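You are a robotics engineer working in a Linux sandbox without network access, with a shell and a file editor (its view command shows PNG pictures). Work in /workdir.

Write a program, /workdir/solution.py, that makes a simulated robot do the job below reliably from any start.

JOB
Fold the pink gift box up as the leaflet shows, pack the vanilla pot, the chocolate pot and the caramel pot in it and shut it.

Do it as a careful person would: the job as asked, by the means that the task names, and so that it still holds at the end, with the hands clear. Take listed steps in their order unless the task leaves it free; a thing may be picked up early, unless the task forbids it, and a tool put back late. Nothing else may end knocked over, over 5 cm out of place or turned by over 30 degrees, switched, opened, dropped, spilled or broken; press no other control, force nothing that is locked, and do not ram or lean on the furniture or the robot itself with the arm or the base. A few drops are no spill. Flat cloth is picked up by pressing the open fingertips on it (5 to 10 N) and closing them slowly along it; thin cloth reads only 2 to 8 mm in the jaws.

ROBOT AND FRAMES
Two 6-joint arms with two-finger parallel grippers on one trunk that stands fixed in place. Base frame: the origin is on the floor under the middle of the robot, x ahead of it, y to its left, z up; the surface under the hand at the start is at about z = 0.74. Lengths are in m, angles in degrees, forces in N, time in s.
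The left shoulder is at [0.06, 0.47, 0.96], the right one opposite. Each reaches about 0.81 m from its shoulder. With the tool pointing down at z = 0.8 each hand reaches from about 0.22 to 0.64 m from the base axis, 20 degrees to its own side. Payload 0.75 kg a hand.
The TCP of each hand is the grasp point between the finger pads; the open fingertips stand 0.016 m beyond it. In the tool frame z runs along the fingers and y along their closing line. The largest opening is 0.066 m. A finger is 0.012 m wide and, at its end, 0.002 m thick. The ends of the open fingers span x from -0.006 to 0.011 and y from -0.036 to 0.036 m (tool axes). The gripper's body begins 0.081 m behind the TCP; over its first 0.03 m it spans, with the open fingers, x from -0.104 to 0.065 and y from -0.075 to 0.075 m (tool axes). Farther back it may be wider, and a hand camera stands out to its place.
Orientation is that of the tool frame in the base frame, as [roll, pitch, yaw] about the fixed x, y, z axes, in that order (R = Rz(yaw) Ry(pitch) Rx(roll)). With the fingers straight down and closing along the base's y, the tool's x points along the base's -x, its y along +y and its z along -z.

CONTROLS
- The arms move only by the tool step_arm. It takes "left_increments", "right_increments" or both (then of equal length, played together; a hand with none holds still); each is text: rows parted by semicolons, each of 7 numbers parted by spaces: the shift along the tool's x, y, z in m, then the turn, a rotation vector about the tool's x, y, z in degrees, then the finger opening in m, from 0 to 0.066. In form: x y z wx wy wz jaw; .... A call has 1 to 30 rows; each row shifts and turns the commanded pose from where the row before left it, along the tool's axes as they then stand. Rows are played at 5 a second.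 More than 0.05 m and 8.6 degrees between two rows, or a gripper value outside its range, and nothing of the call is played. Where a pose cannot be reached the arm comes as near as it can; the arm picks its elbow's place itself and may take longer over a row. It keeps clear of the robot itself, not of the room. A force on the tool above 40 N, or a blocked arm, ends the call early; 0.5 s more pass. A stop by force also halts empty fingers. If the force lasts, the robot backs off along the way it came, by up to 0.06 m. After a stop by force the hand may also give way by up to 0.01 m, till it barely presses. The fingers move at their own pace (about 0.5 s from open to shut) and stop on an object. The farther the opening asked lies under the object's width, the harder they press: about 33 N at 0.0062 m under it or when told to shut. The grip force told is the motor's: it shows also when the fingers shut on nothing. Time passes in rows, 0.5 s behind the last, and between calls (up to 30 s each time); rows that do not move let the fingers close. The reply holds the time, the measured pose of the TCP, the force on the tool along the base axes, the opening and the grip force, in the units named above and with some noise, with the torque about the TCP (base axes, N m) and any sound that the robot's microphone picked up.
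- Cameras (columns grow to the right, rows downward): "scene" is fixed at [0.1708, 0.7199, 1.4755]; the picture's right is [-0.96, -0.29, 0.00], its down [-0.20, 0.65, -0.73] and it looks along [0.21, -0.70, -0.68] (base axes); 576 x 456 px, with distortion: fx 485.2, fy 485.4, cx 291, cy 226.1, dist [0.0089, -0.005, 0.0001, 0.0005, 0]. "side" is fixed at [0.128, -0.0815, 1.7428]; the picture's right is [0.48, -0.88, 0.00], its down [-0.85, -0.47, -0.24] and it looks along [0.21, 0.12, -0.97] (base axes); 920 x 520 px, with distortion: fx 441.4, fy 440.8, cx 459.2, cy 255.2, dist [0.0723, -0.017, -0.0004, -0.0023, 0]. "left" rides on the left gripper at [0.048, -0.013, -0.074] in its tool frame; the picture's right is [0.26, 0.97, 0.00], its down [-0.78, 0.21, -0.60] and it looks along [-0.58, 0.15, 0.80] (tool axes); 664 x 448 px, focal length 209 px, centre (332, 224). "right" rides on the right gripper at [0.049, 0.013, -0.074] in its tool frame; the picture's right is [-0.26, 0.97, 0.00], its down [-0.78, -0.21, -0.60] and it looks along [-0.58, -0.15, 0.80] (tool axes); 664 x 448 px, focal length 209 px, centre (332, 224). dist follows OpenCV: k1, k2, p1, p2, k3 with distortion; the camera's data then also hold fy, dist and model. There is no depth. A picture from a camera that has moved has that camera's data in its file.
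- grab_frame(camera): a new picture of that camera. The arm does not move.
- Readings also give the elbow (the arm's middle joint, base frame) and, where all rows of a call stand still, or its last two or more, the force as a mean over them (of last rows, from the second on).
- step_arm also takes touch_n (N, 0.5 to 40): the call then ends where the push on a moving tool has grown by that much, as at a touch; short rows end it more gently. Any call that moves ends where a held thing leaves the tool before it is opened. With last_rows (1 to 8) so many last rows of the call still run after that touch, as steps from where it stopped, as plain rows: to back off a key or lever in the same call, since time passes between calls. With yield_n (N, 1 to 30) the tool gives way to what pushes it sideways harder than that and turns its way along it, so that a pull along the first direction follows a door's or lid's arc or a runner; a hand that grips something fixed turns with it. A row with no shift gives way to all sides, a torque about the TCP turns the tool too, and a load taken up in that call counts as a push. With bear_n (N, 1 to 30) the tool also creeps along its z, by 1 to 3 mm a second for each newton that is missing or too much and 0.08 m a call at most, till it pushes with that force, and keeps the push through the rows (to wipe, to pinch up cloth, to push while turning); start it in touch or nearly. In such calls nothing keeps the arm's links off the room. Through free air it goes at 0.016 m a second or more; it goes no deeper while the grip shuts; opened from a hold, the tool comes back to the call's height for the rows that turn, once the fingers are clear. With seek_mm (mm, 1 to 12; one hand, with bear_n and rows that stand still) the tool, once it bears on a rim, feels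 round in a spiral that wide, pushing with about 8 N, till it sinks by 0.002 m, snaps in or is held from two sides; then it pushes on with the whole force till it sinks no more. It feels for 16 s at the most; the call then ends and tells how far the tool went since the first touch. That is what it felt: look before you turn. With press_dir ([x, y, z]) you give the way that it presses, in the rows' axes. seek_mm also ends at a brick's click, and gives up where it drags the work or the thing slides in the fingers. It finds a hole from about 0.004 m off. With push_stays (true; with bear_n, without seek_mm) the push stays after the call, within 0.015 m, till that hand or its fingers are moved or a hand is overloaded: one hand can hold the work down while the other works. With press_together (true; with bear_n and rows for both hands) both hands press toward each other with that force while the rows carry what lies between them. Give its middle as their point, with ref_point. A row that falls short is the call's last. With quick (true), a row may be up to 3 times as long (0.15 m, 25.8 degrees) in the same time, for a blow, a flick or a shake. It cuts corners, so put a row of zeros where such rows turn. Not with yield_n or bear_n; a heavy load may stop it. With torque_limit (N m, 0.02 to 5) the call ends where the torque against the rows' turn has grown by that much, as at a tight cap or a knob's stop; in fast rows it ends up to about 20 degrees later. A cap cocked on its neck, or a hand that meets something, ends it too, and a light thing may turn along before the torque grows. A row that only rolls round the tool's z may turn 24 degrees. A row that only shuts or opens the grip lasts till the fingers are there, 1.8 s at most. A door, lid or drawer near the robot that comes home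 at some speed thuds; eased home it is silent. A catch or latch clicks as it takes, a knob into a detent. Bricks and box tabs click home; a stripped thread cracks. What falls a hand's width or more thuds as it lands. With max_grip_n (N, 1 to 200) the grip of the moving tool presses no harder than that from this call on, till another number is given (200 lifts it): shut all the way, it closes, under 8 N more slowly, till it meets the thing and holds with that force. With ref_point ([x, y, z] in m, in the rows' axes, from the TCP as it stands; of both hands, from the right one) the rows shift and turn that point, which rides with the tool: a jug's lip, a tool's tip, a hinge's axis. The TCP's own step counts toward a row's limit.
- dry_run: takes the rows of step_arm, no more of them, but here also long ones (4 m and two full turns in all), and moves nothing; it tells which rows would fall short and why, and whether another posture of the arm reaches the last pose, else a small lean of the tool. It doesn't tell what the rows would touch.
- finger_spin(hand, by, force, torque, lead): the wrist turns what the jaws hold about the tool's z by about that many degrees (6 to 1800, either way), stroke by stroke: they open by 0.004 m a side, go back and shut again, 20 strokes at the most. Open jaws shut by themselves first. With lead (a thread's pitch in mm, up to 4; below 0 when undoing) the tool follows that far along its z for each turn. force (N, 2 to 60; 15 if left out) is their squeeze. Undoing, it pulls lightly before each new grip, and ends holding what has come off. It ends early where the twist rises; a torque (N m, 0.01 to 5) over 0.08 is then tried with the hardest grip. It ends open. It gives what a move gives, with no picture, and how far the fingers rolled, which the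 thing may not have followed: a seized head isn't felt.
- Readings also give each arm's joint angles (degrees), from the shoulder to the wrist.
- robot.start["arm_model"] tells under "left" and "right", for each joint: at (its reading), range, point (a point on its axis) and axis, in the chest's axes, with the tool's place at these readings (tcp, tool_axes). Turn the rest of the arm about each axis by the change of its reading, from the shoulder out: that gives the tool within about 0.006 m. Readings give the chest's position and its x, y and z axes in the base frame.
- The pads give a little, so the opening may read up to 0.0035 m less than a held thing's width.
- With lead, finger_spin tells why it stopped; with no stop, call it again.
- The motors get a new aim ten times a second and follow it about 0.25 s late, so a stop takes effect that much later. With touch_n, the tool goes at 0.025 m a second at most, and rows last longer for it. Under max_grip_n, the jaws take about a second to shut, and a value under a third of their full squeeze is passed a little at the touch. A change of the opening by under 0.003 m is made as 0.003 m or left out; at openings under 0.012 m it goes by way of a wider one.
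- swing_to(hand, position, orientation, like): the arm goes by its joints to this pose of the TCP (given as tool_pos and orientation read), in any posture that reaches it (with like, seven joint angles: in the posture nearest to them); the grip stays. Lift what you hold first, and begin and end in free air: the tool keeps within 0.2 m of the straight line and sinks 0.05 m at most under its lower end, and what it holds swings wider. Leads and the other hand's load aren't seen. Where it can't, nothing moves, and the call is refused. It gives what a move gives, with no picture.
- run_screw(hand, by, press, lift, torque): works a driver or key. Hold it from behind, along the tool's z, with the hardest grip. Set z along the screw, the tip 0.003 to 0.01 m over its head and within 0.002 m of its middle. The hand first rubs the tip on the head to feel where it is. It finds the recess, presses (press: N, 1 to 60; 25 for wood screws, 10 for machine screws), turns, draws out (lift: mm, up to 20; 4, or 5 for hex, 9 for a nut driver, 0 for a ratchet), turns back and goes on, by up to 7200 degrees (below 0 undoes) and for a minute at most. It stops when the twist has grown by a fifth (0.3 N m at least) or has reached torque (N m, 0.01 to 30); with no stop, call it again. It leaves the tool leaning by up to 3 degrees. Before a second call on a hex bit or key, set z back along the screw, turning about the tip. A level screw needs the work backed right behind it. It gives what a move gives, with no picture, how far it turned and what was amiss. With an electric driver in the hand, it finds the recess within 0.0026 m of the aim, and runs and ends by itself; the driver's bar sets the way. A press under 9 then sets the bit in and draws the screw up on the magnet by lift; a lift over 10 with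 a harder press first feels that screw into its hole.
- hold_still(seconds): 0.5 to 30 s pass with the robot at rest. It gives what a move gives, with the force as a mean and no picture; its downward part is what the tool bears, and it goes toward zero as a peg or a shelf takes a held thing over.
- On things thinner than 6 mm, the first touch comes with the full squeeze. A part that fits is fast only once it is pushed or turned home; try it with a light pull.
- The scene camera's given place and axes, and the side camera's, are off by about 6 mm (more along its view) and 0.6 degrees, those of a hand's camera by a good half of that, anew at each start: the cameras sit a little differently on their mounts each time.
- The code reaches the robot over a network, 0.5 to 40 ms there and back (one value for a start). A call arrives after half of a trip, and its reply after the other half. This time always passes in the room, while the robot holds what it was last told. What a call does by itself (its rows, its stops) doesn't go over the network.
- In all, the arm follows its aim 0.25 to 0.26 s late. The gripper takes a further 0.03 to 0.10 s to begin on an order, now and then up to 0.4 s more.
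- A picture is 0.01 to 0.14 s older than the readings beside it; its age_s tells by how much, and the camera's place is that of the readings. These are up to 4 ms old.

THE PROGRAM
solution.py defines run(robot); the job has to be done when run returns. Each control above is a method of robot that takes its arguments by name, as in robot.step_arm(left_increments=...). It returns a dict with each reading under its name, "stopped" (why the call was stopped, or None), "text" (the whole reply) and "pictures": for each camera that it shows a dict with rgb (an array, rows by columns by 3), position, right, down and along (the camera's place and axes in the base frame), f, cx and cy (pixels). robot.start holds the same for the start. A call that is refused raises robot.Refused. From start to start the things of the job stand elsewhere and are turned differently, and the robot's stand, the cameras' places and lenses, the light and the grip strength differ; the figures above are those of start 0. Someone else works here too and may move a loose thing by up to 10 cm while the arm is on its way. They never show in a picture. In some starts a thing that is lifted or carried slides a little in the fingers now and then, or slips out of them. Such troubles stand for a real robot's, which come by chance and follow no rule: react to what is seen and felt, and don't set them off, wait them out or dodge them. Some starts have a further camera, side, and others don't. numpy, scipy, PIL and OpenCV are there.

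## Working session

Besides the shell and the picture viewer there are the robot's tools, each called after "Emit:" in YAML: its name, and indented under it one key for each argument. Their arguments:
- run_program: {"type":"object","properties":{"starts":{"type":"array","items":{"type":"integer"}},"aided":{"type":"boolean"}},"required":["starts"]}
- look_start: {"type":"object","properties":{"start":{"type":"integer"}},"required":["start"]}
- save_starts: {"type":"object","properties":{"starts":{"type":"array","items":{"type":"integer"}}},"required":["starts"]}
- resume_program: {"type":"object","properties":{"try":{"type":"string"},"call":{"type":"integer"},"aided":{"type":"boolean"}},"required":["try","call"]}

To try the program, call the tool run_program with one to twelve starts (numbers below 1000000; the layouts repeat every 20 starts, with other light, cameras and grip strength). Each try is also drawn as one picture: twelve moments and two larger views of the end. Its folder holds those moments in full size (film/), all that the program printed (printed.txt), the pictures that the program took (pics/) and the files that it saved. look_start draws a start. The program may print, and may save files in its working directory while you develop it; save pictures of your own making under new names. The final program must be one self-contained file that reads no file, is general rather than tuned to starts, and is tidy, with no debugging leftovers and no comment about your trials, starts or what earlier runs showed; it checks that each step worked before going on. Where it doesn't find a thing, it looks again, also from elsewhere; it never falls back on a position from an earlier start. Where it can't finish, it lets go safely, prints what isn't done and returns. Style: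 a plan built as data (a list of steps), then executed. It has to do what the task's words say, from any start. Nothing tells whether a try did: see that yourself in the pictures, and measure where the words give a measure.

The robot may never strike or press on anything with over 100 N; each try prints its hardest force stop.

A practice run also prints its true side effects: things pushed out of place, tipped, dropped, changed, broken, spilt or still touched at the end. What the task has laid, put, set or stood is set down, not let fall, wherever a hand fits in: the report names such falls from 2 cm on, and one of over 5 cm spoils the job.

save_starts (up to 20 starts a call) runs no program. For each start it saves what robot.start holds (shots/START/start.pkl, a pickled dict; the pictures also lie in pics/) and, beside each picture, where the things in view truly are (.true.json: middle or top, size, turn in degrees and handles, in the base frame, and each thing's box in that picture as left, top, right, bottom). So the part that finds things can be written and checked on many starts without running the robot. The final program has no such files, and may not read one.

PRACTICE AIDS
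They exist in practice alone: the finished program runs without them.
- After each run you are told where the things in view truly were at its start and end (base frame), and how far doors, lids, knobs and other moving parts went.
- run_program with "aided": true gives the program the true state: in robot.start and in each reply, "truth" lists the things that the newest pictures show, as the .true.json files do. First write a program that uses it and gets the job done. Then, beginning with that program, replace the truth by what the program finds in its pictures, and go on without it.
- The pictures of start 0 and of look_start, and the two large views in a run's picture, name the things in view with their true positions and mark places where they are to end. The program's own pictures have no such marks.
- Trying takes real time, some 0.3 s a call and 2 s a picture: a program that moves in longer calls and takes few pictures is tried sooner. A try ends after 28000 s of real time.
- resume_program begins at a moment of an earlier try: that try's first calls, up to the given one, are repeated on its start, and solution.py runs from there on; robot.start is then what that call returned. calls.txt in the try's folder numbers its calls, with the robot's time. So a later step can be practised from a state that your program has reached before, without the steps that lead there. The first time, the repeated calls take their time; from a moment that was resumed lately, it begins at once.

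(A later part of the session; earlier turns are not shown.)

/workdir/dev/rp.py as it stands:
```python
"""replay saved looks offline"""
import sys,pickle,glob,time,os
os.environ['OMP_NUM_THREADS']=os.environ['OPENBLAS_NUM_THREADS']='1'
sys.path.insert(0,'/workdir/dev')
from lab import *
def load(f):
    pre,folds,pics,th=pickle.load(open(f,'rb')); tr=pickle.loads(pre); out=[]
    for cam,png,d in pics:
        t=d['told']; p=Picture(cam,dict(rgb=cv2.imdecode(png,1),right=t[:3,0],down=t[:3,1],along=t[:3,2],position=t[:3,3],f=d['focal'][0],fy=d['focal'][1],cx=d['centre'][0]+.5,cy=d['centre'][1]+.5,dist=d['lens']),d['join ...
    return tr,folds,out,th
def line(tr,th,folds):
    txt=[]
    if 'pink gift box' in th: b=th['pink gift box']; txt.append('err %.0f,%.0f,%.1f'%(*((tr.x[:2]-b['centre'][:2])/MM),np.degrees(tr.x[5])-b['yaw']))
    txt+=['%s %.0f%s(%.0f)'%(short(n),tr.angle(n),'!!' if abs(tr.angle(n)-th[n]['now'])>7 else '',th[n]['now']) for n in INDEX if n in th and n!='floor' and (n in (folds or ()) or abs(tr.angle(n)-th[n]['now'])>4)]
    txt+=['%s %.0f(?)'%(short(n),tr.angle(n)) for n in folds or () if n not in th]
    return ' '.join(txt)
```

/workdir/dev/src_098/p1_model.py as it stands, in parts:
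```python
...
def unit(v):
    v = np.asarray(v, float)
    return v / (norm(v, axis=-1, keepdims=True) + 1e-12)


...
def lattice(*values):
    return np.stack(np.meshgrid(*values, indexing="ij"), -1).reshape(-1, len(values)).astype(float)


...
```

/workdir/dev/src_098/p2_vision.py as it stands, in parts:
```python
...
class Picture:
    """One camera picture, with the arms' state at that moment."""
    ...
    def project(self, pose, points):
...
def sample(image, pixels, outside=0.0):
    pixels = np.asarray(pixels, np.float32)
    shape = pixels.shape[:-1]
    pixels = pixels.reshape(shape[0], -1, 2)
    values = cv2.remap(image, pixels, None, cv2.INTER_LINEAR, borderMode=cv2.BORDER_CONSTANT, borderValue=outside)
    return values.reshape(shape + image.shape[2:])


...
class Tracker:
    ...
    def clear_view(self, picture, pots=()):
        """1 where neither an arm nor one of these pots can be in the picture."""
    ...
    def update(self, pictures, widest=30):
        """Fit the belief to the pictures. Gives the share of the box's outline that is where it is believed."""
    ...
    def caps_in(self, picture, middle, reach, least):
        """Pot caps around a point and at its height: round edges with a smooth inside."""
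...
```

Emit:
run_program:
  starts: [22,23,25,27,29,31,33,36]
  aided: true

```text
start 22: the program ran to its end; ended at 176 s after 105 calls; force stops 0; side effects: none; picture: runs/099_start22/film.png
truly, at the start (base frame, m): pink gift box middle [0.315, 0.155, 0.741], turned -105.0 degrees; vanilla pot middle [0.318, -0.211, 0.771], turned -72.0 degrees; pink gift box inside top [0.318, 0.153, 0.742], turned -105.0 degrees; chocolate pot middle [0.396, -0.167, 0.771], turned -60.0 degrees; caramel pot middle [0.474, -0.122, 0.771], turned -48.0 degrees; pink gift box back wall middle [0.391, 0.134, 0.741], turned to -0.0 degrees (shut 90.0, open 0.0); pink gift box front wall middle [0.239, 0.175, 0.741], turned to 0.0 degrees (shut 90.0, open 0.0); pot board middle [0.396, -0.167, 0.745], turned -60.0 degrees; pink gift box right outer wall middle [0.279, 0.025, 0.741], turned to -0.0 degrees (shut 90.0, open 0.0); pink gift box right back ear middle [0.356, 0.013, 0.741], turned to 0.0 degrees (shut 90.0, open 0.0); pink gift box right front ear middle [0.207, 0.054, 0.741], turned to -0.0 degrees (shut 90.0, open 0.0); pink gift box lid middle [0.466, 0.113, 0.741], turned to -0.0 degrees (shut 90.0, open 0.0); pink gift box left outer wall middle [0.35, 0.284, 0.741], turned to -0.0 degrees (shut 90.0, open 0.0); pink gift box right inner wall middle [0.264, -0.033, 0.741], turned to -0.0 degrees (shut 90.0, open 0.0); pink gift box left back ear middle [0.422, 0.255, 0.741], turned to 0.0 degrees (shut 90.0, open 0.0); pink gift box right wall top middle [0.272, -0.004, 0.741], turned to -0.0 degrees (shut 90.0, open 0.0)
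truly, at the end (base frame, m): pink gift box middle [0.348, 0.174, 0.741], turned -92.0 degrees; vanilla pot middle [0.444, -0.249, 0.764], turned 173.0 degrees; pink gift box inside top [0.352, 0.174, 0.742], turned -92.0 degrees; chocolate pot middle [0.375, -0.295, 0.764], turned -31.0 degrees; caramel pot middle [0.463, -0.159, 0.774], turned 140.0 degrees; pink gift box left inner wall middle [0.353, 0.368, 0.741], turned to -0.0 degrees (shut 90.0, open 0.0); pink gift box left wall top middle [0.352, 0.338, 0.741], turned to 0.5 degrees (shut 90.0, open 0.0); pink gift box left outer wall middle [0.352, 0.308, 0.741], turned to -0.0 degrees (shut 90.0, open 0.0); pink gift box left front ear middle [0.274, 0.302, 0.741], turned to 0.0 degrees (shut 90.0, open 0.0); pink gift box left back ear middle [0.429, 0.297, 0.741], turned to 0.0 degrees (shut 90.0, open 0.0); pink gift box right outer wall middle [0.344, 0.04, 0.741], turned to -0.0 degrees (shut 90.0, open 0.0); pink gift box right wall top middle [0.343, 0.01, 0.741], turned to 0.6 degrees (shut 90.0, open 0.0); pink gift box right front ear middle [0.267, 0.051, 0.741], turned to 0.0 degrees (shut 90.0, open 0.0); pink gift box right inner wall middle [0.342, -0.02, 0.741], turned to -0.0 degrees (shut 90.0, open 0.0); pink gift box right back ear middle [0.422, 0.046, 0.741], turned to 0.0 degrees (shut 90.0, open 0.0); pink gift box front wall middle [0.269, 0.176, 0.741], turned to 0.1 degrees (shut 90.0, open 0.0)
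truly, parts that move: pink gift box back wall turns from 90 (shut) to 0 (open) degrees: -0 at the start, -0 to -0 on the way, -0 at the end; pink gift box front wall turns from 90 (shut) to 0 (open) degrees: 0 at the start, 0 to 0.1 on the way, 0.1 at the end; pink gift box right outer wall turns from 90 (shut) to 0 (open) degrees: -0 at the start, -0.1 to -0 on the way, -0 at the end; pink gift box right back ear turns from 90 (shut) to 0 (open) degrees: 0 at the start, 0 to 0 on the way, 0 at the end; pink gift box right front ear turns from 90 (shut) to 0 (open) degrees: -0 at the start, -0 to -0 on the way, 0 at the end; pink gift box lid turns from 90 (shut) to 0 (open) degrees: -0 at the start, -0 to -0 on the way, 0 at the end; pink gift box left outer wall turns from 90 (shut) to 0 (open) degrees: -0 at the start, -0 to -0 on the way, -0 at the end; pink gift box right inner wall turns from 90 (shut) to 0 (open) degrees: -0 at the start, -0 to -0 on the way, -0 at the end

start 23: the program ran to its end; ended at 167 s after 105 calls; force stops 0; side effects: none; picture: runs/099_start23/film.png
truly, at the start (base frame, m): pink gift box middle [0.342, 0.164, 0.741], turned -115.0 degrees; vanilla pot middle [0.323, -0.186, 0.771], turned -88.0 degrees; pink gift box inside top [0.345, 0.163, 0.742], turned -115.0 degrees; chocolate pot middle [0.41, -0.164, 0.771], turned -76.0 degrees; caramel pot middle [0.498, -0.142, 0.771], turned -64.0 degrees; pot board middle [0.41, -0.164, 0.745], turned -76.0 degrees; pink gift box right inner wall middle [0.26, -0.012, 0.741], turned to -0.0 degrees (shut 90.0, open 0.0); pink gift box right back ear middle [0.359, 0.018, 0.741], turned to 0.0 degrees (shut 90.0, open 0.0); pink gift box right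 wall top middle [0.273, 0.015, 0.741], turned to -0.0 degrees (shut 90.0, open 0.0); pink gift box right lid wing middle [0.435, -0.009, 0.741], turned to 0.0 degrees (shut 90.0, open 0.0); pink gift box right outer wall middle [0.285, 0.043, 0.741], turned to -0.0 degrees (shut 90.0, open 0.0); pink gift box right front ear middle [0.219, 0.083, 0.741], turned to -0.0 degrees (shut 90.0, open 0.0); pink gift box front wall middle [0.27, 0.198, 0.741], turned to 0.0 degrees (shut 90.0, open 0.0); pink gift box back wall middle [0.413, 0.131, 0.741], turned to -0.0 degrees (shut 90.0, open 0.0); pink gift box lid middle [0.484, 0.098, 0.741], turned to -0.0 degrees (shut 90.0, open 0.0); pink gift box tuck flap middle [0.552, 0.067, 0.741], turned to -0.0 degrees (shut 90.0, open 0.0)
truly, at the end (base frame, m): pink gift box middle [0.35, 0.175, 0.741], turned -93.0 degrees; vanilla pot middle [0.311, -0.11, 0.764], turned 81.0 degrees; pink gift box inside top [0.354, 0.175, 0.742], turned -93.0 degrees; chocolate pot middle [0.423, -0.301, 0.764], turned -111.0 degrees; caramel pot middle [0.504, -0.252, 0.764], turned 88.0 degrees; pink gift box left inner wall middle [0.358, 0.369, 0.741], turned to -0.0 degrees (shut 90.0, open 0.0); pink gift box left wall top middle [0.357, 0.339, 0.741], turned to 0.5 degrees (shut 90.0, open 0.0); pink gift box left front ear middle [0.278, 0.304, 0.741], turned to 0.0 degrees (shut 90.0, open 0.0); pink gift box left outer wall middle [0.356, 0.309, 0.741], turned to -0.0 degrees (shut 90.0, open 0.0); pink gift box left back ear middle [0.433, 0.297, 0.741], turned to 0.0 degrees (shut 90.0, open 0.0); pink gift box right outer wall middle [0.343, 0.041, 0.741], turned to -0.0 degrees (shut 90.0, open 0.0); pink gift box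 right wall top middle [0.342, 0.011, 0.741], turned to 0.8 degrees (shut 90.0, open 0.0); pink gift box right front ear middle [0.267, 0.053, 0.741], turned to 0.0 degrees (shut 90.0, open 0.0); pink gift box right inner wall middle [0.341, -0.019, 0.741], turned to -0.0 degrees (shut 90.0, open 0.0); pink gift box right back ear middle [0.421, 0.046, 0.741], turned to 0.1 degrees (shut 90.0, open 0.0); pink gift box front wall middle [0.271, 0.179, 0.741], turned to 0.1 degrees (shut 90.0, open 0.0)
truly, parts that move: pink gift box right inner wall turns from 90 (shut) to 0 (open) degrees: -0 at the start, -0 to -0 on the way, -0 at the end; pink gift box right back ear turns from 90 (shut) to 0 (open) degrees: 0 at the start, 0 to 0.1 on the way, 0.1 at the end; pink gift box right wall top turns from 90 (shut) to 0 (open) degrees: -0 at the start, -0 to 0.8 on the way, 0.8 at the end; pink gift box right lid wing turns from 90 (shut) to 0 (open) degrees: 0 at the start, 0 to 0.1 on the way, 0.1 at the end; pink gift box right outer wall turns from 90 (shut) to 0 (open) degrees: -0 at the start, -0.1 to -0 on the way, -0 at the end; pink gift box right front ear turns from 90 (shut) to 0 (open) degrees: -0 at the start, -0 to -0 on the way, 0 at the end; pink gift box front wall turns from 90 (shut) to 0 (open) degrees: 0 at the start, 0 to 0.1 on the way, 0.1 at the end; pink gift box back wall turns from 90 (shut) to 0 (open) degrees: -0 at the start, -0 to -0 on the way, -0 at the end

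start 25: the program ran to its end; ended at 170 s after 105 calls; force stops 0; side effects: none; picture: runs/099_start25/film.png
truly, at the start (base frame, m): pink gift box middle [0.341, 0.149, 0.741], turned -95.0 degrees; vanilla pot middle [0.316, -0.184, 0.771], turned -101.0 degrees; pink gift box inside top [0.345, 0.149, 0.742], turned -95.0 degrees; chocolate pot middle [0.406, -0.182, 0.771], turned -89.0 degrees; caramel pot middle [0.496, -0.18, 0.771], turned -77.0 degrees; pot board middle [0.406, -0.182, 0.745], turned -89.0 degrees; pink gift box right inner wall middle [0.323, -0.044, 0.741], turned to -0.0 degrees (shut 90.0, open 0.0); pink gift box right front ear middle [0.252, 0.032, 0.741], turned to -0.0 degrees (shut 90.0, open 0.0); pink gift box front wall middle [0.263, 0.157, 0.741], turned to 0.0 degrees (shut 90.0, open 0.0); pink gift box right outer wall middle [0.328, 0.016, 0.741], turned to -0.0 degrees (shut 90.0, open 0.0); pink gift box right wall top middle [0.325, -0.014, 0.741], turned to -0.0 degrees (shut 90.0, open 0.0); pink gift box right back ear middle [0.406, 0.017, 0.741], turned to 0.0 degrees (shut 90.0, open 0.0); pink gift box back wall middle [0.42, 0.142, 0.741], turned to -0.0 degrees (shut 90.0, open 0.0); pink gift box left front ear middle [0.276, 0.282, 0.741], turned to -0.0 degrees (shut 90.0, open 0.0); pink gift box right lid wing middle [0.487, 0.017, 0.741], turned to 0.0 degrees (shut 90.0, open 0.0); pink gift box left outer wall middle [0.354, 0.283, 0.741], turned to -0.0 degrees (shut 90.0, open 0.0)
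truly, at the end (base frame, m): pink gift box middle [0.346, 0.175, 0.741], turned -91.0 degrees; vanilla pot middle [0.304, -0.268, 0.764], turned -13.0 degrees; pink gift box inside top [0.35, 0.175, 0.742], turned -91.0 degrees; chocolate pot middle [0.436, -0.189, 0.771], turned -12.0 degrees; caramel pot middle [0.445, -0.072, 0.764], turned -115.0 degrees; pink gift box left inner wall middle [0.349, 0.369, 0.741], turned to -0.0 degrees (shut 90.0, open 0.0); pink gift box left wall top middle [0.349, 0.34, 0.741], turned to 0.6 degrees (shut 90.0, open 0.0); pink gift box left outer wall middle [0.348, 0.309, 0.741], turned to -0.0 degrees (shut 90.0, open 0.0); pink gift box left front ear middle [0.271, 0.302, 0.741], turned to 0.1 degrees (shut 90.0, open 0.0); pink gift box left back ear middle [0.425, 0.3, 0.741], turned to 0.1 degrees (shut 90.0, open 0.0); pink gift box right outer wall middle [0.344, 0.041, 0.741], turned to -0.0 degrees (shut 90.0, open 0.0); pink gift box right wall top middle [0.344, 0.011, 0.741], turned to 0.6 degrees (shut 90.0, open 0.0); pink gift box right front ear middle [0.267, 0.051, 0.741], turned to 0.0 degrees (shut 90.0, open 0.0); pink gift box right inner wall middle [0.343, -0.019, 0.741], turned to -0.0 degrees (shut 90.0, open 0.0); pink gift box right back ear middle [0.421, 0.048, 0.741], turned to 0.0 degrees (shut 90.0, open 0.0); pink gift box left lid wing middle [0.506, 0.291, 0.741], turned to 0.0 degrees (shut 90.0, open 0.0)
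truly, parts that move: pink gift box right inner wall turns from 90 (shut) to 0 (open) degrees: -0 at the start, -0 to -0 on the way, -0 at the end; pink gift box right front ear turns from 90 (shut) to 0 (open) degrees: -0 at the start, -0 to -0 on the way, 0 at the end; pink gift box front wall turns from 90 (shut) to 0 (open) degrees: 0 at the start, 0 to 0.1 on the way, 0.1 at the end; pink gift box right outer wall turns from 90 (shut) to 0 (open) degrees: -0 at the start, -0.1 to -0 on the way, -0 at the end; pink gift box right wall top turns from 90 (shut) to 0 (open) degrees: -0 at the start, -0 to 0.6 on the way, 0.6 at the end; pink gift box right back ear turns from 90 (shut) to 0 (open) degrees: 0 at the start, 0 to 0 on the way, 0 at the end; pink gift box back wall turns from 90 (shut) to 0 (open) degrees: -0 at the start, -0 to -0 on the way, 0 at the end; pink gift box left front ear turns from 90 (shut) to 0 (open) degrees: -0 at the start, -0 to 0.1 on the way, 0.1 at the end

start 27: the program ran to its end; ended at 196 s after 113 calls; force stops 0; side effects: none; picture: runs/099_start27/film.png
truly, at the start (base frame, m): pink gift box middle [0.346, 0.188, 0.741], turned -103.0 degrees; vanilla pot middle [0.355, -0.174, 0.771], turned -106.0 degrees; pink gift box inside top [0.35, 0.187, 0.742], turned -103.0 degrees; chocolate pot middle [0.445, -0.18, 0.771], turned -94.0 degrees; caramel pot middle [0.535, -0.186, 0.771], turned -82.0 degrees; pink gift box back wall middle [0.423, 0.17, 0.741], turned to -0.0 degrees (shut 90.0, open 0.0); pot board middle [0.445, -0.18, 0.745], turned -94.0 degrees; pink gift box right back ear middle [0.394, 0.048, 0.741], turned to 0.0 degrees (shut 90.0, open 0.0); pink gift box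 lid middle [0.499, 0.153, 0.741], turned to -0.0 degrees (shut 90.0, open 0.0); pink gift box right outer wall middle [0.317, 0.057, 0.741], turned to -0.0 degrees (shut 90.0, open 0.0); pink gift box front wall middle [0.269, 0.205, 0.741], turned to 0.0 degrees (shut 90.0, open 0.0); pink gift box right wall top middle [0.31, 0.027, 0.741], turned to -0.0 degrees (shut 90.0, open 0.0); pink gift box left back ear middle [0.449, 0.293, 0.741], turned to 0.0 degrees (shut 90.0, open 0.0); pink gift box right lid wing middle [0.474, 0.037, 0.741], turned to 0.0 degrees (shut 90.0, open 0.0); pink gift box right front ear middle [0.243, 0.082, 0.741], turned to -0.0 degrees (shut 90.0, open 0.0); pink gift box left outer wall middle [0.376, 0.318, 0.741], turned to -0.0 degrees (shut 90.0, open 0.0)
truly, at the end (base frame, m): pink gift box middle [0.345, 0.181, 0.741], turned -93.0 degrees; vanilla pot middle [0.318, -0.149, 0.774], turned -83.0 degrees; pink gift box inside top [0.349, 0.181, 0.742], turned -93.0 degrees; chocolate pot middle [0.506, -0.208, 0.774], turned 6.0 degrees; caramel pot middle [0.275, -0.239, 0.764], turned 15.0 degrees; pink gift box left inner wall middle [0.355, 0.375, 0.741], turned to -0.0 degrees (shut 90.0, open 0.0); pink gift box left wall top middle [0.353, 0.345, 0.741], turned to 0.4 degrees (shut 90.0, open 0.0); pink gift box left front ear middle [0.274, 0.31, 0.741], turned to 0.0 degrees (shut 90.0, open 0.0); pink gift box left outer wall middle [0.352, 0.315, 0.741], turned to -0.0 degrees (shut 90.0, open 0.0); pink gift box left back ear middle [0.429, 0.303, 0.741], turned to 0.0 degrees (shut 90.0, open 0.0); pink gift box right outer wall middle [0.339, 0.047, 0.741], turned to -0.0 degrees (shut 90.0, open 0.0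); pink gift box right wall top middle [0.337, 0.017, 0.741], turned to 0.9 degrees (shut 90.0, open 0.0); pink gift box right front ear middle [0.262, 0.059, 0.741], turned to 0.2 degrees (shut 90.0, open 0.0); pink gift box right inner wall middle [0.336, -0.013, 0.741], turned to -0.0 degrees (shut 90.0, open 0.0); pink gift box front wall middle [0.267, 0.185, 0.741], turned to 0.2 degrees (shut 90.0, open 0.0); pink gift box right back ear middle [0.416, 0.052, 0.741], turned to 0.2 degrees (shut 90.0, open 0.0)
truly, parts that move: pink gift box back wall turns from 90 (shut) to 0 (open) degrees: -0 at the start, -0 to -0 on the way, -0 at the end; pink gift box right back ear turns from 90 (shut) to 0 (open) degrees: 0 at the start, 0 to 0.2 on the way, 0.2 at the end; pink gift box lid turns from 90 (shut) to 0 (open) degrees: -0 at the start, -0 to -0 on the way, 0 at the end; pink gift box right outer wall turns from 90 (shut) to 0 (open) degrees: -0 at the start, -0.1 to -0 on the way, -0 at the end; pink gift box front wall turns from 90 (shut) to 0 (open) degrees: 0 at the start, 0 to 0.2 on the way, 0.2 at the end; pink gift box right wall top turns from 90 (shut) to 0 (open) degrees: -0 at the start, -0 to 0.9 on the way, 0.9 at the end; pink gift box left back ear turns from 90 (shut) to 0 (open) degrees: 0 at the start, 0 to 0 on the way, 0 at the end; pink gift box right lid wing turns from 90 (shut) to 0 (open) degrees: 0 at the start, 0 to 0 on the way, 0 at the end

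start 29: the program ran to its end; ended at 176 s after 107 calls; force stops 0; side effects: none; picture: runs/099_start29/film.png
truly, at the start (base frame, m): pink gift box middle [0.357, 0.144, 0.741], turned -98.0 degrees; vanilla pot middle [0.311, -0.142, 0.771], turned -118.0 degrees; pink gift box inside top [0.361, 0.143, 0.742], turned -98.0 degrees; chocolate pot middle [0.397, -0.166, 0.771], turned -106.0 degrees; caramel pot middle [0.484, -0.19, 0.771], turned -94.0 degrees; pink gift box front wall middle [0.279, 0.156, 0.741], turned to 0.0 degrees (shut 90.0, open 0.0); pink gift box right outer wall middle [0.337, 0.011, 0.741], turned to -0.0 degrees (shut 90.0, open 0.0); pink gift box right front ear middle [0.262, 0.031, 0.741], turned to -0.0 degrees (shut 90.0, open 0.0); pink gift box back wall middle [0.435, 0.132, 0.741], turned to -0.0 degrees (shut 90.0, open 0.0); pink gift box right wall top middle [0.332, -0.019, 0.741], turned to -0.0 degrees (shut 90.0, open 0.0); pink gift box right back ear middle [0.415, 0.008, 0.741], turned to 0.0 degrees (shut 90.0, open 0.0); pink gift box right inner wall middle [0.328, -0.048, 0.741], turned to -0.0 degrees (shut 90.0, open 0.0); pot board middle [0.397, -0.166, 0.745], turned -106.0 degrees; pink gift box lid middle [0.512, 0.121, 0.741], turned to -0.0 degrees (shut 90.0, open 0.0); pink gift box left outer wall middle [0.376, 0.276, 0.741], turned to -0.0 degrees (shut 90.0, open 0.0); pink gift box left front ear middle [0.299, 0.28, 0.741], turned to -0.0 degrees (shut 90.0, open 0.0)
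truly, at the end (base frame, m): pink gift box middle [0.349, 0.176, 0.741], turned -91.0 degrees; vanilla pot middle [0.441, -0.262, 0.764], turned -145.0 degrees; pink gift box inside top [0.353, 0.176, 0.742], turned -91.0 degrees; chocolate pot middle [0.319, -0.125, 0.774], turned 168.0 degrees; caramel pot middle [0.355, -0.257, 0.764], turned 41.0 degrees; pink gift box left inner wall middle [0.352, 0.37, 0.741], turned to -0.0 degrees (shut 90.0, open 0.0); pink gift box left wall top middle [0.351, 0.341, 0.741], turned to 0.6 degrees (shut 90.0, open 0.0); pink gift box left outer wall middle [0.351, 0.31, 0.741], turned to -0.0 degrees (shut 90.0, open 0.0); pink gift box left front ear middle [0.274, 0.303, 0.741], turned to 0.0 degrees (shut 90.0, open 0.0); pink gift box left back ear middle [0.428, 0.301, 0.741], turned to 0.1 degrees (shut 90.0, open 0.0); pink gift box right outer wall middle [0.347, 0.042, 0.741], turned to -0.0 degrees (shut 90.0, open 0.0); pink gift box right front ear middle [0.27, 0.052, 0.741], turned to 0.0 degrees (shut 90.0, open 0.0); pink gift box right wall top middle [0.347, 0.012, 0.741], turned to 0.7 degrees (shut 90.0, open 0.0); pink gift box right inner wall middle [0.346, -0.017, 0.741], turned to -0.0 degrees (shut 90.0, open 0.0); pink gift box right back ear middle [0.425, 0.05, 0.741], turned to 0.0 degrees (shut 90.0, open 0.0); pink gift box left lid wing middle [0.509, 0.292, 0.741], turned to 0.0 degrees (shut 90.0, open 0.0)
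truly, parts that move: pink gift box front wall turns from 90 (shut) to 0 (open) degrees: 0 at the start, 0 to 0.1 on the way, 0.1 at the end; pink gift box right outer wall turns from 90 (shut) to 0 (open) degrees: -0 at the start, -0.1 to -0 on the way, -0 at the end; pink gift box right front ear turns from 90 (shut) to 0 (open) degrees: -0 at the start, -0 to -0 on the way, 0 at the end; pink gift box back wall turns from 90 (shut) to 0 (open) degrees: -0 at the start, -0 to -0 on the way, -0 at the end; pink gift box right wall top turns from 90 (shut) to 0 (open) degrees: -0 at the start, -0 to 0.7 on the way, 0.7 at the end; pink gift box right back ear turns from 90 (shut) to 0 (open) degrees: 0 at the start, 0 to 0 on the way, 0 at the end; pink gift box right inner wall turns from 90 (shut) to 0 (open) degrees: -0 at the start, -0 to -0 on the way, -0 at the end; pink gift box lid turns from 90 (shut) to 0 (open) degrees: -0 at the start, -0 to -0 on the way, 0 at the end

start 31: the program ran to its end; ended at 180 s after 117 calls; force stops 0; side effects: none; picture: runs/099_start31/film.png
truly, at the start (base frame, m): pink gift box middle [0.304, 0.18, 0.741], turned -110.0 degrees; vanilla pot middle [0.298, -0.179, 0.771], turned -100.0 degrees; pink gift box inside top [0.308, 0.179, 0.742], turned -110.0 degrees; chocolate pot middle [0.388, -0.176, 0.771], turned -88.0 degrees; caramel pot middle [0.478, -0.173, 0.771], turned -76.0 degrees; pot board middle [0.388, -0.176, 0.745], turned -88.0 degrees; pink gift box back wall middle [0.378, 0.153, 0.741], turned to -0.0 degrees (shut 90.0, open 0.0); pink gift box left back ear middle [0.42, 0.272, 0.741], turned to 0.0 degrees (shut 90.0, open 0.0); pink gift box lid middle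 [0.451, 0.127, 0.741], turned to -0.0 degrees (shut 90.0, open 0.0); pink gift box left outer wall middle [0.35, 0.306, 0.741], turned to -0.0 degrees (shut 90.0, open 0.0); pink gift box left lid wing middle [0.493, 0.237, 0.741], turned to 0.0 degrees (shut 90.0, open 0.0); pink gift box left wall top middle [0.36, 0.335, 0.741], turned to -0.0 degrees (shut 90.0, open 0.0); pink gift box front wall middle [0.23, 0.207, 0.741], turned to 0.0 degrees (shut 90.0, open 0.0); pink gift box right lid wing middle [0.412, 0.015, 0.741], turned to 0.0 degrees (shut 90.0, open 0.0); pink gift box left front ear middle [0.274, 0.325, 0.741], turned to -0.0 degrees (shut 90.0, open 0.0); pink gift box left inner wall middle [0.37, 0.363, 0.741], turned to -0.0 degrees (shut 90.0, open 0.0)
truly, at the end (base frame, m): pink gift box middle [0.35, 0.172, 0.741], turned -89.0 degrees; vanilla pot middle [0.361, -0.202, 0.774], turned -158.0 degrees; pink gift box inside top [0.354, 0.172, 0.742], turned -89.0 degrees; chocolate pot middle [0.475, -0.283, 0.764], turned 49.0 degrees; caramel pot middle [0.448, -0.142, 0.774], turned -166.0 degrees; pink gift box left inner wall middle [0.348, 0.366, 0.741], turned to -0.0 degrees (shut 90.0, open 0.0); pink gift box left wall top middle [0.348, 0.337, 0.741], turned to 0.7 degrees (shut 90.0, open 0.0); pink gift box left outer wall middle [0.349, 0.306, 0.741], turned to -0.0 degrees (shut 90.0, open 0.0); pink gift box left front ear middle [0.271, 0.297, 0.741], turned to 0.0 degrees (shut 90.0, open 0.0); pink gift box left back ear middle [0.426, 0.299, 0.741], turned to 0.0 degrees (shut 90.0, open 0.0); pink gift box right outer wall middle [0.351, 0.038, 0.741], turned to -0.0 degrees (shut 90.0, open 0.0); pink gift box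 right front ear middle [0.274, 0.046, 0.741], turned to 0.0 degrees (shut 90.0, open 0.0); pink gift box right wall top middle [0.351, 0.008, 0.741], turned to 0.7 degrees (shut 90.0, open 0.0); pink gift box right inner wall middle [0.351, -0.022, 0.741], turned to -0.0 degrees (shut 90.0, open 0.0); pink gift box left lid wing middle [0.507, 0.292, 0.741], turned to 0.0 degrees (shut 90.0, open 0.0); pink gift box right back ear middle [0.428, 0.047, 0.741], turned to 0.0 degrees (shut 90.0, open 0.0)
truly, parts that move: pink gift box back wall turns from 90 (shut) to 0 (open) degrees: -0 at the start, -0 to -0 on the way, 0 at the end; pink gift box left back ear turns from 90 (shut) to 0 (open) degrees: 0 at the start, 0 to 0 on the way, 0 at the end; pink gift box lid turns from 90 (shut) to 0 (open) degrees: -0 at the start, -0 to -0 on the way, 0 at the end; pink gift box left outer wall turns from 90 (shut) to 0 (open) degrees: -0 at the start, -0.1 to -0 on the way, -0 at the end; pink gift box left lid wing turns from 90 (shut) to 0 (open) degrees: 0 at the start, 0 to 0 on the way, 0 at the end; pink gift box left wall top turns from 90 (shut) to 0 (open) degrees: -0 at the start, -0 to 0.7 on the way, 0.7 at the end; pink gift box front wall turns from 90 (shut) to 0 (open) degrees: 0 at the start, 0 to 0.1 on the way, 0.1 at the end; pink gift box right lid wing turns from 90 (shut) to 0 (open) degrees: 0 at the start, 0 to 0.1 on the way, 0.1 at the end

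start 33: the program ran to its end; ended at 187 s after 115 calls; force stops 0; side effects: none; picture: runs/099_start33/film.png
truly, at the start (base frame, m): pink gift box middle [0.334, 0.161, 0.741], turned -109.0 degrees; vanilla pot middle [0.351, -0.203, 0.771], turned -89.0 degrees; pink gift box inside top [0.337, 0.16, 0.742], turned -109.0 degrees; chocolate pot middle [0.438, -0.182, 0.771], turned -77.0 degrees; caramel pot middle [0.526, -0.162, 0.771], turned -65.0 degrees; pink gift box back wall middle [0.408, 0.135, 0.741], turned to -0.0 degrees (shut 90.0, open 0.0); pink gift box left back ear middle [0.448, 0.254, 0.741], turned to 0.0 degrees (shut 90.0, open 0.0); pink gift box left outer wall middle [0.378, 0.287, 0.741], turned to -0.0 degrees (shut 90.0, open 0.0); pink gift box front wall middle [0.259, 0.187, 0.741], turned to 0.0 degrees (shut 90.0, open 0.0); pink gift box left wall top middle [0.388, 0.316, 0.741], turned to -0.0 degrees (shut 90.0, open 0.0); pink gift box lid middle [0.482, 0.109, 0.741], turned to -0.0 degrees (shut 90.0, open 0.0); pink gift box left front ear middle [0.302, 0.305, 0.741], turned to -0.0 degrees (shut 90.0, open 0.0); pink gift box left lid wing middle [0.522, 0.22, 0.741], turned to 0.0 degrees (shut 90.0, open 0.0); pink gift box left inner wall middle [0.398, 0.344, 0.741], turned to -0.0 degrees (shut 90.0, open 0.0); pink gift box right back ear middle [0.365, 0.017, 0.741], turned to 0.0 degrees (shut 90.0, open 0.0); pink gift box right outer wall middle [0.289, 0.034, 0.741], turned to -0.0 degrees (shut 90.0, open 0.0)
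truly, at the end (base frame, m): pink gift box middle [0.347, 0.176, 0.741], turned -90.0 degrees; vanilla pot middle [0.471, -0.287, 0.764], turned 175.0 degrees; pink gift box inside top [0.351, 0.176, 0.742], turned -90.0 degrees; chocolate pot middle [0.295, -0.283, 0.764], turned 178.0 degrees; caramel pot middle [0.317, -0.095, 0.764], turned 31.0 degrees; pink gift box left inner wall middle [0.348, 0.369, 0.741], turned to -0.0 degrees (shut 90.0, open 0.0); pink gift box left wall top middle [0.348, 0.34, 0.741], turned to 0.5 degrees (shut 90.0, open 0.0); pink gift box left outer wall middle [0.348, 0.31, 0.741], turned to -0.0 degrees (shut 90.0, open 0.0); pink gift box left front ear middle [0.27, 0.302, 0.741], turned to 0.0 degrees (shut 90.0, open 0.0); pink gift box left back ear middle [0.425, 0.301, 0.741], turned to 0.1 degrees (shut 90.0, open 0.0); pink gift box right outer wall middle [0.346, 0.042, 0.741], turned to -0.0 degrees (shut 90.0, open 0.0); pink gift box right front ear middle [0.268, 0.051, 0.741], turned to 0.0 degrees (shut 90.0, open 0.0); pink gift box right wall top middle [0.345, 0.011, 0.741], turned to 0.6 degrees (shut 90.0, open 0.0); pink gift box right inner wall middle [0.345, -0.018, 0.741], turned to -0.0 degrees (shut 90.0, open 0.0); pink gift box right back ear middle [0.423, 0.049, 0.741], turned to 0.0 degrees (shut 90.0, open 0.0); pink gift box left lid wing middle [0.506, 0.292, 0.741], turned to 0.0 degrees (shut 90.0, open 0.0)
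truly, parts that move: pink gift box back wall turns from 90 (shut) to 0 (open) degrees: -0 at the start, -0 to -0 on the way, 0 at the end; pink gift box left back ear turns from 90 (shut) to 0 (open) degrees: 0 at the start, 0 to 0.1 on the way, 0.1 at the end; pink gift box left outer wall turns from 90 (shut) to 0 (open) degrees: -0 at the start, -0 to -0 on the way, -0 at the end; pink gift box front wall turns from 90 (shut) to 0 (open) degrees: 0 at the start, 0 to 0.1 on the way, 0.1 at the end; pink gift box left wall top turns from 90 (shut) to 0 (open) degrees: -0 at the start, -0 to 0.5 on the way, 0.5 at the end; pink gift box lid turns from 90 (shut) to 0 (open) degrees: -0 at the start, -0 to -0 on the way, 0 at the end; pink gift box left front ear turns from 90 (shut) to 0 (open) degrees: -0 at the start, -0 to -0 on the way, 0 at the end; pink gift box left lid wing turns from 90 (shut) to 0 (open) degrees: 0 at the start, 0 to 0 on the way, 0 at the end

start 36: the program ran to its end; ended at 161 s after 105 calls; force stops 0; side effects: none; picture: runs/099_start36/film.png
truly, at the start (base frame, m): pink gift box middle [0.309, 0.12, 0.741], turned -73.0 degrees; vanilla pot middle [0.349, -0.175, 0.771], turned -104.0 degrees; pink gift box inside top [0.313, 0.121, 0.742], turned -73.0 degrees; chocolate pot middle [0.439, -0.179, 0.771], turned -92.0 degrees; caramel pot middle [0.529, -0.183, 0.771], turned -80.0 degrees; pink gift box back wall middle [0.384, 0.144, 0.741], turned to -0.0 degrees (shut 90.0, open 0.0); pink gift box front wall middle [0.234, 0.096, 0.741], turned to 0.0 degrees (shut 90.0, open 0.0); pink gift box right outer wall middle [0.349, -0.008, 0.741], turned to -0.0 degrees (shut 90.0, open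 0.0); pink gift box right back ear middle [0.42, 0.023, 0.741], turned to 0.0 degrees (shut 90.0, open 0.0); pink gift box right wall top middle [0.358, -0.037, 0.741], turned to -0.0 degrees (shut 90.0, open 0.0); pink gift box lid middle [0.459, 0.167, 0.741], turned to -0.0 degrees (shut 90.0, open 0.0); pink gift box right front ear middle [0.273, -0.023, 0.741], turned to -0.0 degrees (shut 90.0, open 0.0); pot board middle [0.439, -0.179, 0.745], turned -92.0 degrees; pink gift box right lid wing middle [0.495, 0.055, 0.741], turned to 0.0 degrees (shut 90.0, open 0.0); pink gift box left back ear middle [0.345, 0.263, 0.741], turned to 0.0 degrees (shut 90.0, open 0.0); pink gift box right inner wall middle [0.367, -0.065, 0.741], turned to -0.0 degrees (shut 90.0, open 0.0)
truly, at the end (base frame, m): pink gift box middle [0.348, 0.175, 0.741], turned -89.0 degrees; vanilla pot middle [0.382, -0.302, 0.764], turned 32.0 degrees; pink gift box inside top [0.352, 0.175, 0.742], turned -89.0 degrees; chocolate pot middle [0.31, -0.257, 0.764], turned -54.0 degrees; caramel pot middle [0.47, -0.109, 0.769], turned 54.0 degrees; pink gift box left inner wall middle [0.343, 0.369, 0.741], turned to -0.0 degrees (shut 90.0, open 0.0); pink gift box left wall top middle [0.344, 0.339, 0.741], turned to 0.6 degrees (shut 90.0, open 0.0); pink gift box left outer wall middle [0.345, 0.309, 0.741], turned to -0.0 degrees (shut 90.0, open 0.0); pink gift box left front ear middle [0.268, 0.299, 0.741], turned to 0.1 degrees (shut 90.0, open 0.0); pink gift box left back ear middle [0.422, 0.302, 0.741], turned to 0.1 degrees (shut 90.0, open 0.0); pink gift box right front ear middle [0.274, 0.048, 0.741], turned to 0.0 degrees (shut 90.0, open 0.0); pink gift box right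 outer wall middle [0.351, 0.041, 0.741], turned to -0.0 degrees (shut 90.0, open 0.0); pink gift box right wall top middle [0.352, 0.011, 0.741], turned to 0.6 degrees (shut 90.0, open 0.0); pink gift box right inner wall middle [0.353, -0.019, 0.741], turned to -0.0 degrees (shut 90.0, open 0.0); pink gift box left lid wing middle [0.503, 0.297, 0.741], turned to 0.1 degrees (shut 90.0, open 0.0); pink gift box right back ear middle [0.428, 0.051, 0.741], turned to 0.0 degrees (shut 90.0, open 0.0)
truly, parts that move: pink gift box back wall turns from 90 (shut) to 0 (open) degrees: -0 at the start, -0 to -0 on the way, -0 at the end; pink gift box front wall turns from 90 (shut) to 0 (open) degrees: 0 at the start, 0 to 0.1 on the way, 0.1 at the end; pink gift box right outer wall turns from 90 (shut) to 0 (open) degrees: -0 at the start, -0 to -0 on the way, -0 at the end; pink gift box right back ear turns from 90 (shut) to 0 (open) degrees: 0 at the start, 0 to 0 on the way, 0 at the end; pink gift box right wall top turns from 90 (shut) to 0 (open) degrees: -0 at the start, -0 to 0.6 on the way, 0.6 at the end; pink gift box lid turns from 90 (shut) to 0 (open) degrees: -0 at the start, -0 to -0 on the way, 0 at the end; pink gift box right front ear turns from 90 (shut) to 0 (open) degrees: -0 at the start, -0 to -0 on the way, 0 at the end; pink gift box right lid wing turns from 90 (shut) to 0 (open) degrees: 0 at the start, 0 to 0 on the way, 0 at the end
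```

```bash
cd /workdir; grep -h -E "TOPPLED|TROUBLE" runs/099_*/out.txt | cut -c1-100; cat > dev/tp.py <<'EOF'
import sys; sys.path.insert(0,'/workdir/dev')
from rp import *
def loadtop(f):
    name,a,pics,th=pickle.load(open(f,'rb')); out=[]
    for png,d,tr in pics:
        t=d['told']; out.append((Picture('right',dict(rgb=cv2.imdecode(png,1),right=t[:3,0],down=t[:3,1],along=t[:3,2],position=t[:3,3],f=d['focal'][0],fy=d['focal'][1],cx=d['centre'][0]+.5,cy=d['centre'][1]+.5,dist=d['lens']),d['joints'],d['jaws']),pickle.loads(tr)))
    t=th[name+' pot']; h0=np.degrees(np.arctan2(a[1],a[0])); h=min((t['yaw']+90,t['yaw']-90),key=lambda h:abs((h-h0+180)%360-180))
    return name,np.array(t['centre']),h,t['tilt'],out
FILES=sorted(glob.glob('/workdir/runs/*/top_*.pkl'))
if __name__=='__main__':
    name,c,h,t,out=loadtop(FILES[int(sys.argv[1])])
    ims=[cv2.rotate(p.rgb[...,::-1].copy(),cv2.ROTATE_180) for p,_ in out]
    cv2.imwrite('/workdir/dev/t.png',cv2.resize(np.vstack([np.hstack(ims[:3]),np.hstack(ims[3:])]),None,fx=.75,fy=.75,interpolation=cv2.INTER_AREA))
EOF
python3 dev/tp.py 2
```

```text
TOPPLED chocolate [ 375. -295.  764.] -31.0 89 heading 64
TOPPLED caramel [ 463. -159.  774.] 140.0 89 heading -128
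TOPPLED vanilla [ 444. -249.  764.] 173.0 89 heading -95
TOPPLED caramel [ 504. -252.  764.] 88.0 89 heading -6
TOPPLED vanilla [ 311. -110.  764.] 81.0 89 heading 177
TOPPLED chocolate [ 423. -301.  764.] -111.0 89 heading -20
TOPPLED chocolate [ 436. -189.  771.] -12.0 0 heading 156
TOPPLED vanilla [ 304. -268.  764.] -13.0 89 heading -108
TOPPLED caramel [445. -72. 764.] -115.0 89 heading 152
TOPPLED caramel [ 275. -239.  764.] 15.0 89 heading 108
TOPPLED chocolate [ 506. -208.  774.] 6.0 89 heading -86
TOPPLED vanilla [ 318. -149.  774.] -83.0 91 heading -172
TOPPLED caramel [ 355. -257.  764.] 41.0 89 heading 135
TOPPLED vanilla [ 441. -262.  764.] -145.0 89 heading -51
TOPPLED chocolate [ 319. -125.  774.] 168.0 89 heading 77
TOPPLED caramel [ 448. -142.  774.] -166.0 89 heading 102
TOPPLED chocolate [ 475. -283.  764.] 49.0 89 heading 143
TOPPLED vanilla [ 361. -202.  774.] -158.0 89 heading -67
TOPPLED vanilla [ 471. -287.  764.] 175.0 89 heading -91
TOPPLED caramel [317. -95. 764.] 31.0 89 heading -64
TOPPLED chocolate [ 295. -283.  764.] 178.0 89 heading -86
TOPPLED vanilla [ 382. -302.  764.] 32.0 89 heading -61
TOPPLED caramel [ 470. -109.  769.] 54.0 104 heading 113
TOPPLED chocolate [ 310. -257.  764.] -54.0 89 heading 37
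```

View /workdir/dev/t.png

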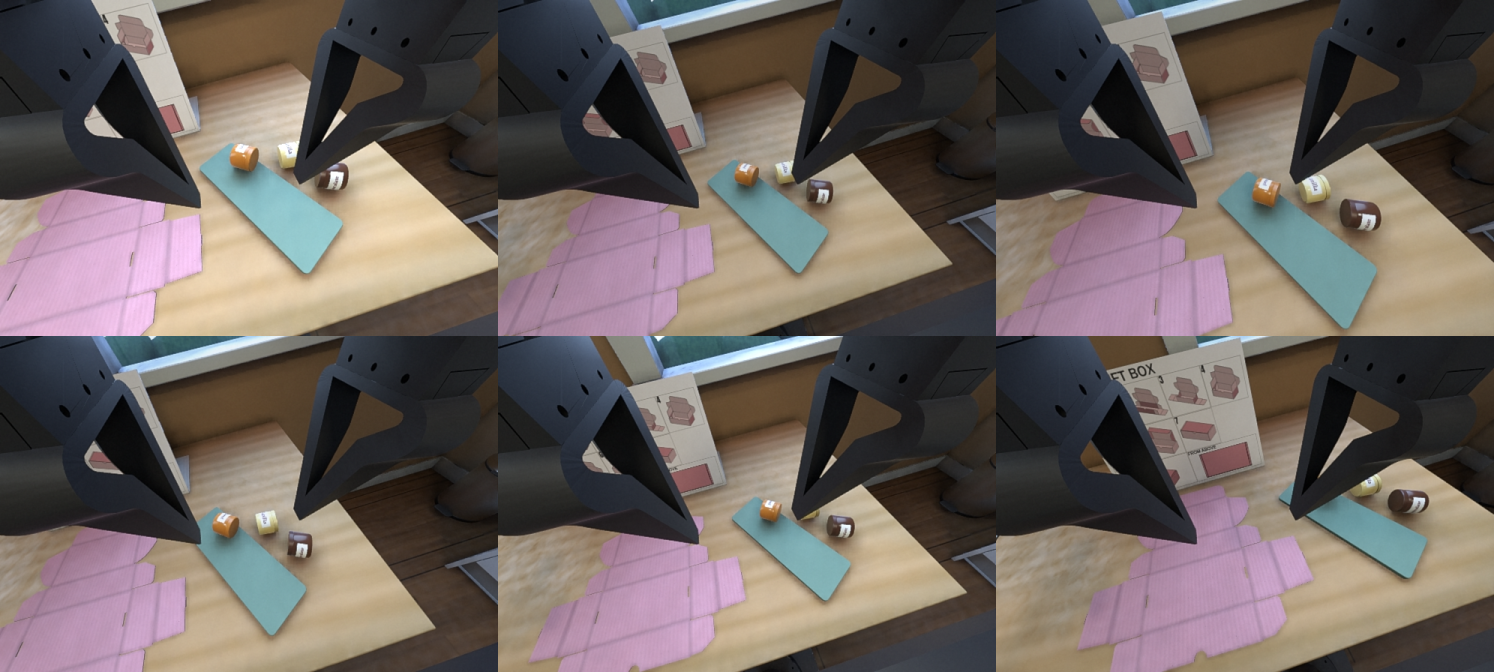

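```bash
cd /workdir && cat > dev/tp2.py <<'EOF'
from tp import *
from multiprocessing import Pool
ARC=np.arange(15,180,30)
OUTLINE=np.array([(cos(a)*23,-e*sin(a)*23,e*21.5) for e in(-1,1) for a in ARC]+[(s*24.5,0,h) for s in(-1,1) for h in(-14,0,14)])*MM
def capcols(run):
    f=sorted(glob.glob(run+'/look_*.pkl'))[0]; tr,_,pics,th=load(f); tr.update(pics); out={}
    for n in BERTHS:
        c=np.array(th[n+' pot']['centre'])+.0215*W; cs=tr.caps_in(pics[0],c,.012,.3); out[n]=max(cs,key=lambda c:c.score).colour if cs else None
    return out
def evidence(view,middles,axes,colour,gap):
    p,eye=view
    sight=unit(eye[:3,3]-middles); along=(sight*axes).sum(1,keepdims=True); near=unit(sight-along*axes)
    offs=OUTLINE@np.stack([np.cross(axes,near),near,np.sign(along)*axes],1)
    px=[p.project(eye,middles[:,None]+k*offs)[0] for k in(1-gap,1+gap)]
    inner,outer=(sample(p.colour,q) for q in px); clear=sample(p.clear,px[1])
    alike=[np.exp(-((c[...,1:]-colour[1:])**2).sum(2)/(2*(0.06+0.25*norm(colour[1:]))**2)) for c in(inner,outer)]
    return ((np.tanh(norm(inner-outer,axis=2)/0.2)*(0.35+0.65*alike[0])*(1-0.5*alike[1])-0.15)*clear).sum(1)/len(OUTLINE)
def search(views,colour):
    c=lattice(np.arange(.2,.6,.006),np.arange(-.36,.0,.006),[TABLE_Z+POT_RADIUS+.005],range(0,180,30))
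    def score(c,gap): return np.concatenate([sum(evidence(v,k[:,:3],np.c_[cos(k[:,3]),sin(k[:,3]),0*k[:,3]],colour,gap) for v in views) for k in np.array_split(c,len(c)//20000+1)])
    s=score(c,.18); res=[]
    for _ in range(2):
        best=c[s.argmax()]; s[norm(c[:,:2]-best[:2],axis=1)<.04]=-9
        for step,gap in((2.,.12),(1.,.08),(.5,.06)):
            k=best+lattice(*[range(-2,3)]*3,range(-4,5))*(step*MM*1.3,step*MM*1.3,step*MM*1.3,step*5); f=score(k,gap); best=k[f.argmax()]
        res.append((f.max(),best))
    return res
def one(f):
    name,c,h,t,out=loadtop(f); col=capcols(os.path.dirname(f))[name]; views=[]
    for p,tr in out:
        p.clear=tr.clear_view(p,[q for n,q in tr.pots.items() if n!=name]); views.append((p,tr.eye(p)))
    t0=time.time(); res=search(views,col); s,b=res[0]
    pickle.dump((b,col),open(f+'.fit','wb'))
    return '%s %-9s t%3d s=%.2f 2nd=%.2f err %s head %.0f  %.0fs'%(f[-17:-4],name,t,s,res[1][0],np.round((b[:3]-c)/MM),(b[3]-h+90)%180-90,time.time()-t0)
if __name__=='__main__':
    with Pool() as p:
        for r in p.imap(one,FILES): print(r)
EOF
cd dev && time python3 tp2.py
```

```text
start22/top_0 chocolate t 89 s=0.74 2nd=0.40 err [-5.  4. -2.] head 81  1s
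start22/top_1 caramel   t 89 s=1.37 2nd=0.46 err [-3.  1. -1.] head 0  2s
start22/top_2 vanilla   t 89 s=0.68 2nd=0.60 err [-60.  -6.   4.] head 40  1s
start23/top_0 caramel   t 89 s=0.47 2nd=0.22 err [-148.  229.   -4.] head 84  1s
start23/top_1 vanilla   t 89 s=1.98 2nd=0.53 err [0. 2. 0.] head 2  1s
start23/top_2 chocolate t 89 s=0.84 2nd=0.17 err [ 2.  2. -2.] head 4  2s
start25/top_0 chocolate t  0 s=0.85 2nd=0.07 err [ 8. -5. -0.] head -6  2s
start25/top_1 vanilla   t 89 s=1.83 2nd=0.07 err [-3. -1.  2.] head -7  2s
start25/top_2 caramel   t 89 s=0.82 2nd=0.83 err [-26. -39.  -1.] head -62  1s
start27/top_0 caramel   t 89 s=0.49 2nd=0.73 err [39. -3.  5.] head -18  2s
start27/top_1 chocolate t 89 s=1.07 2nd=0.77 err [ 7. -1. -4.] head -6  2s
start27/top_2 vanilla   t 91 s=2.53 2nd=0.26 err [5. 0. 2.] head 0  2s
start29/top_0 caramel   t 89 s=1.01 2nd=0.29 err [-20.  30.   2.] head -56  2s
start29/top_1 vanilla   t 89 s=0.77 2nd=0.59 err [-106.   37.    3.] head -50  1s
start29/top_2 chocolate t 89 s=1.68 2nd=0.34 err [-2. -2. -2.] head -0  1s
start31/top_0 caramel   t 89 s=1.68 2nd=1.11 err [-3. -0. -5.] head 4  1s
start31/top_1 chocolate t 89 s=0.40 2nd=0.16 err [-59. 270.  -1.] head 44  1s
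start31/top_2 vanilla   t 89 s=2.46 2nd=0.99 err [-5.  1.  0.] head 3  1s
start33/top_0 vanilla   t 89 s=0.01 2nd=0.25 err [ 46. 125.  11.] head 75  1s
start33/top_1 caramel   t 89 s=0.65 2nd=0.40 err [-4. 11.  2.] head -6  1s
start33/top_2 chocolate t 89 s=1.31 2nd=0.23 err [ 0. -2. -1.] head -0  1s
start36/top_0 vanilla   t 89 s=0.73 2nd=0.02 err [-6. -1.  2.] head -4  1s
start36/top_1 caramel   t104 s=0.88 2nd=0.47 err [-27.   2.   2.] head 54  1s
start36/top_2 chocolate t 89 s=1.32 2nd=0.46 err [-7. -4. -2.] head 2  2s
real	0m25.176s
user	0m43.475s
sys	0m4.419s
```

```bash
cd /workdir && cat > dev/tp3.py <<'EOF'
from tp2 import *
rows=[]
for i in map(int,sys.argv[1:]):
    f=FILES[i]; name,c,h,t,out=loadtop(f); b,col=pickle.load(open(f+'.fit','rb')); row=[]
    for p,tr in out:
        eye=tr.eye(p); p.clear=tr.clear_view(p,[q for n,q in tr.pots.items() if n!=name]); q=p.project(eye,c[None])[0][0]; S=3; R=40
        M=np.array([[S,0,S*(R-q[0])],[0,S,S*(R-q[1])]]); im=cv2.warpAffine((p.rgb[...,::-1]*(0.5+0.5*p.clear[...,None])).astype(np.uint8),M,(2*R*S,2*R*S),flags=cv2.INTER_CUBIC)
        for m,hh,colr in((c,h,(0,255,0)),(b[:3],b[3],(0,0,255))):
            ax=np.array([cos(hh),sin(hh),0]); s=unit(eye[:3,3]-m); al=s@ax; n=unit(s-al*ax); pts=m+OUTLINE@np.array([np.cross(ax,n),n,np.sign(al)*ax])
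            for u in p.project(eye,pts)[0]: cv2.circle(im,tuple(np.round(M@np.r_[u,1]).astype(int).tolist()),2,colr,-1)
        row.append(cv2.rotate(im,cv2.ROTATE_180))
    rows.append(np.hstack(row)); print(name,np.round(col,2),[np.round(sample(p.colour,p.project(tr.eye(p),c[None,None])[0])[0,0],2).tolist() for p,tr in out[:3]])
cv2.imwrite('/workdir/dev/t.png',np.vstack(rows))
EOF
cd dev && python3 tp3.py 0 3 8 16 18
```

```text
chocolate [5.  0.  0.1] [[5.170000076293945, 0.0, 0.009999999776482582], [5.449999809265137, -0.009999999776482582, 0.019999999552965164], [5.269999980926514, 0.05000000074505806, -0.03999999910593033]]
caramel [ 5.3  0.2 -0. ] [[4.940000057220459, 0.33000001311302185, -0.38999998569488525], [4.940000057220459, 0.38999998569488525, -0.6600000262260437], [3.9600000381469727, 0.10999999940395355, 0.019999999552965164]]
caramel [ 5.3  0.2 -0.2] [[4.849999904632568, 0.44999998807907104, -0.800000011920929], [4.820000171661377, 0.4399999976158142, -0.8100000023841858], [4.940000057220459, 0.4000000059604645, -0.75]]
chocolate [ 4.4  0.3 -0. ] [[4.239999771118164, 0.25999999046325684, 0.009999999776482582], [4.590000152587891, 0.17000000178813934, 0.12999999523162842], [3.8299999237060547, 0.10999999940395355, 0.09000000357627869]]
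vanilla [ 5.4  0.1 -0.2] [[3.8299999237060547, 0.11999999731779099, 0.019999999552965164], [4.010000228881836, 0.07000000029802322, 0.009999999776482582], [4.019999980926514, 0.1599999964237213, -0.14000000059604645]]
```

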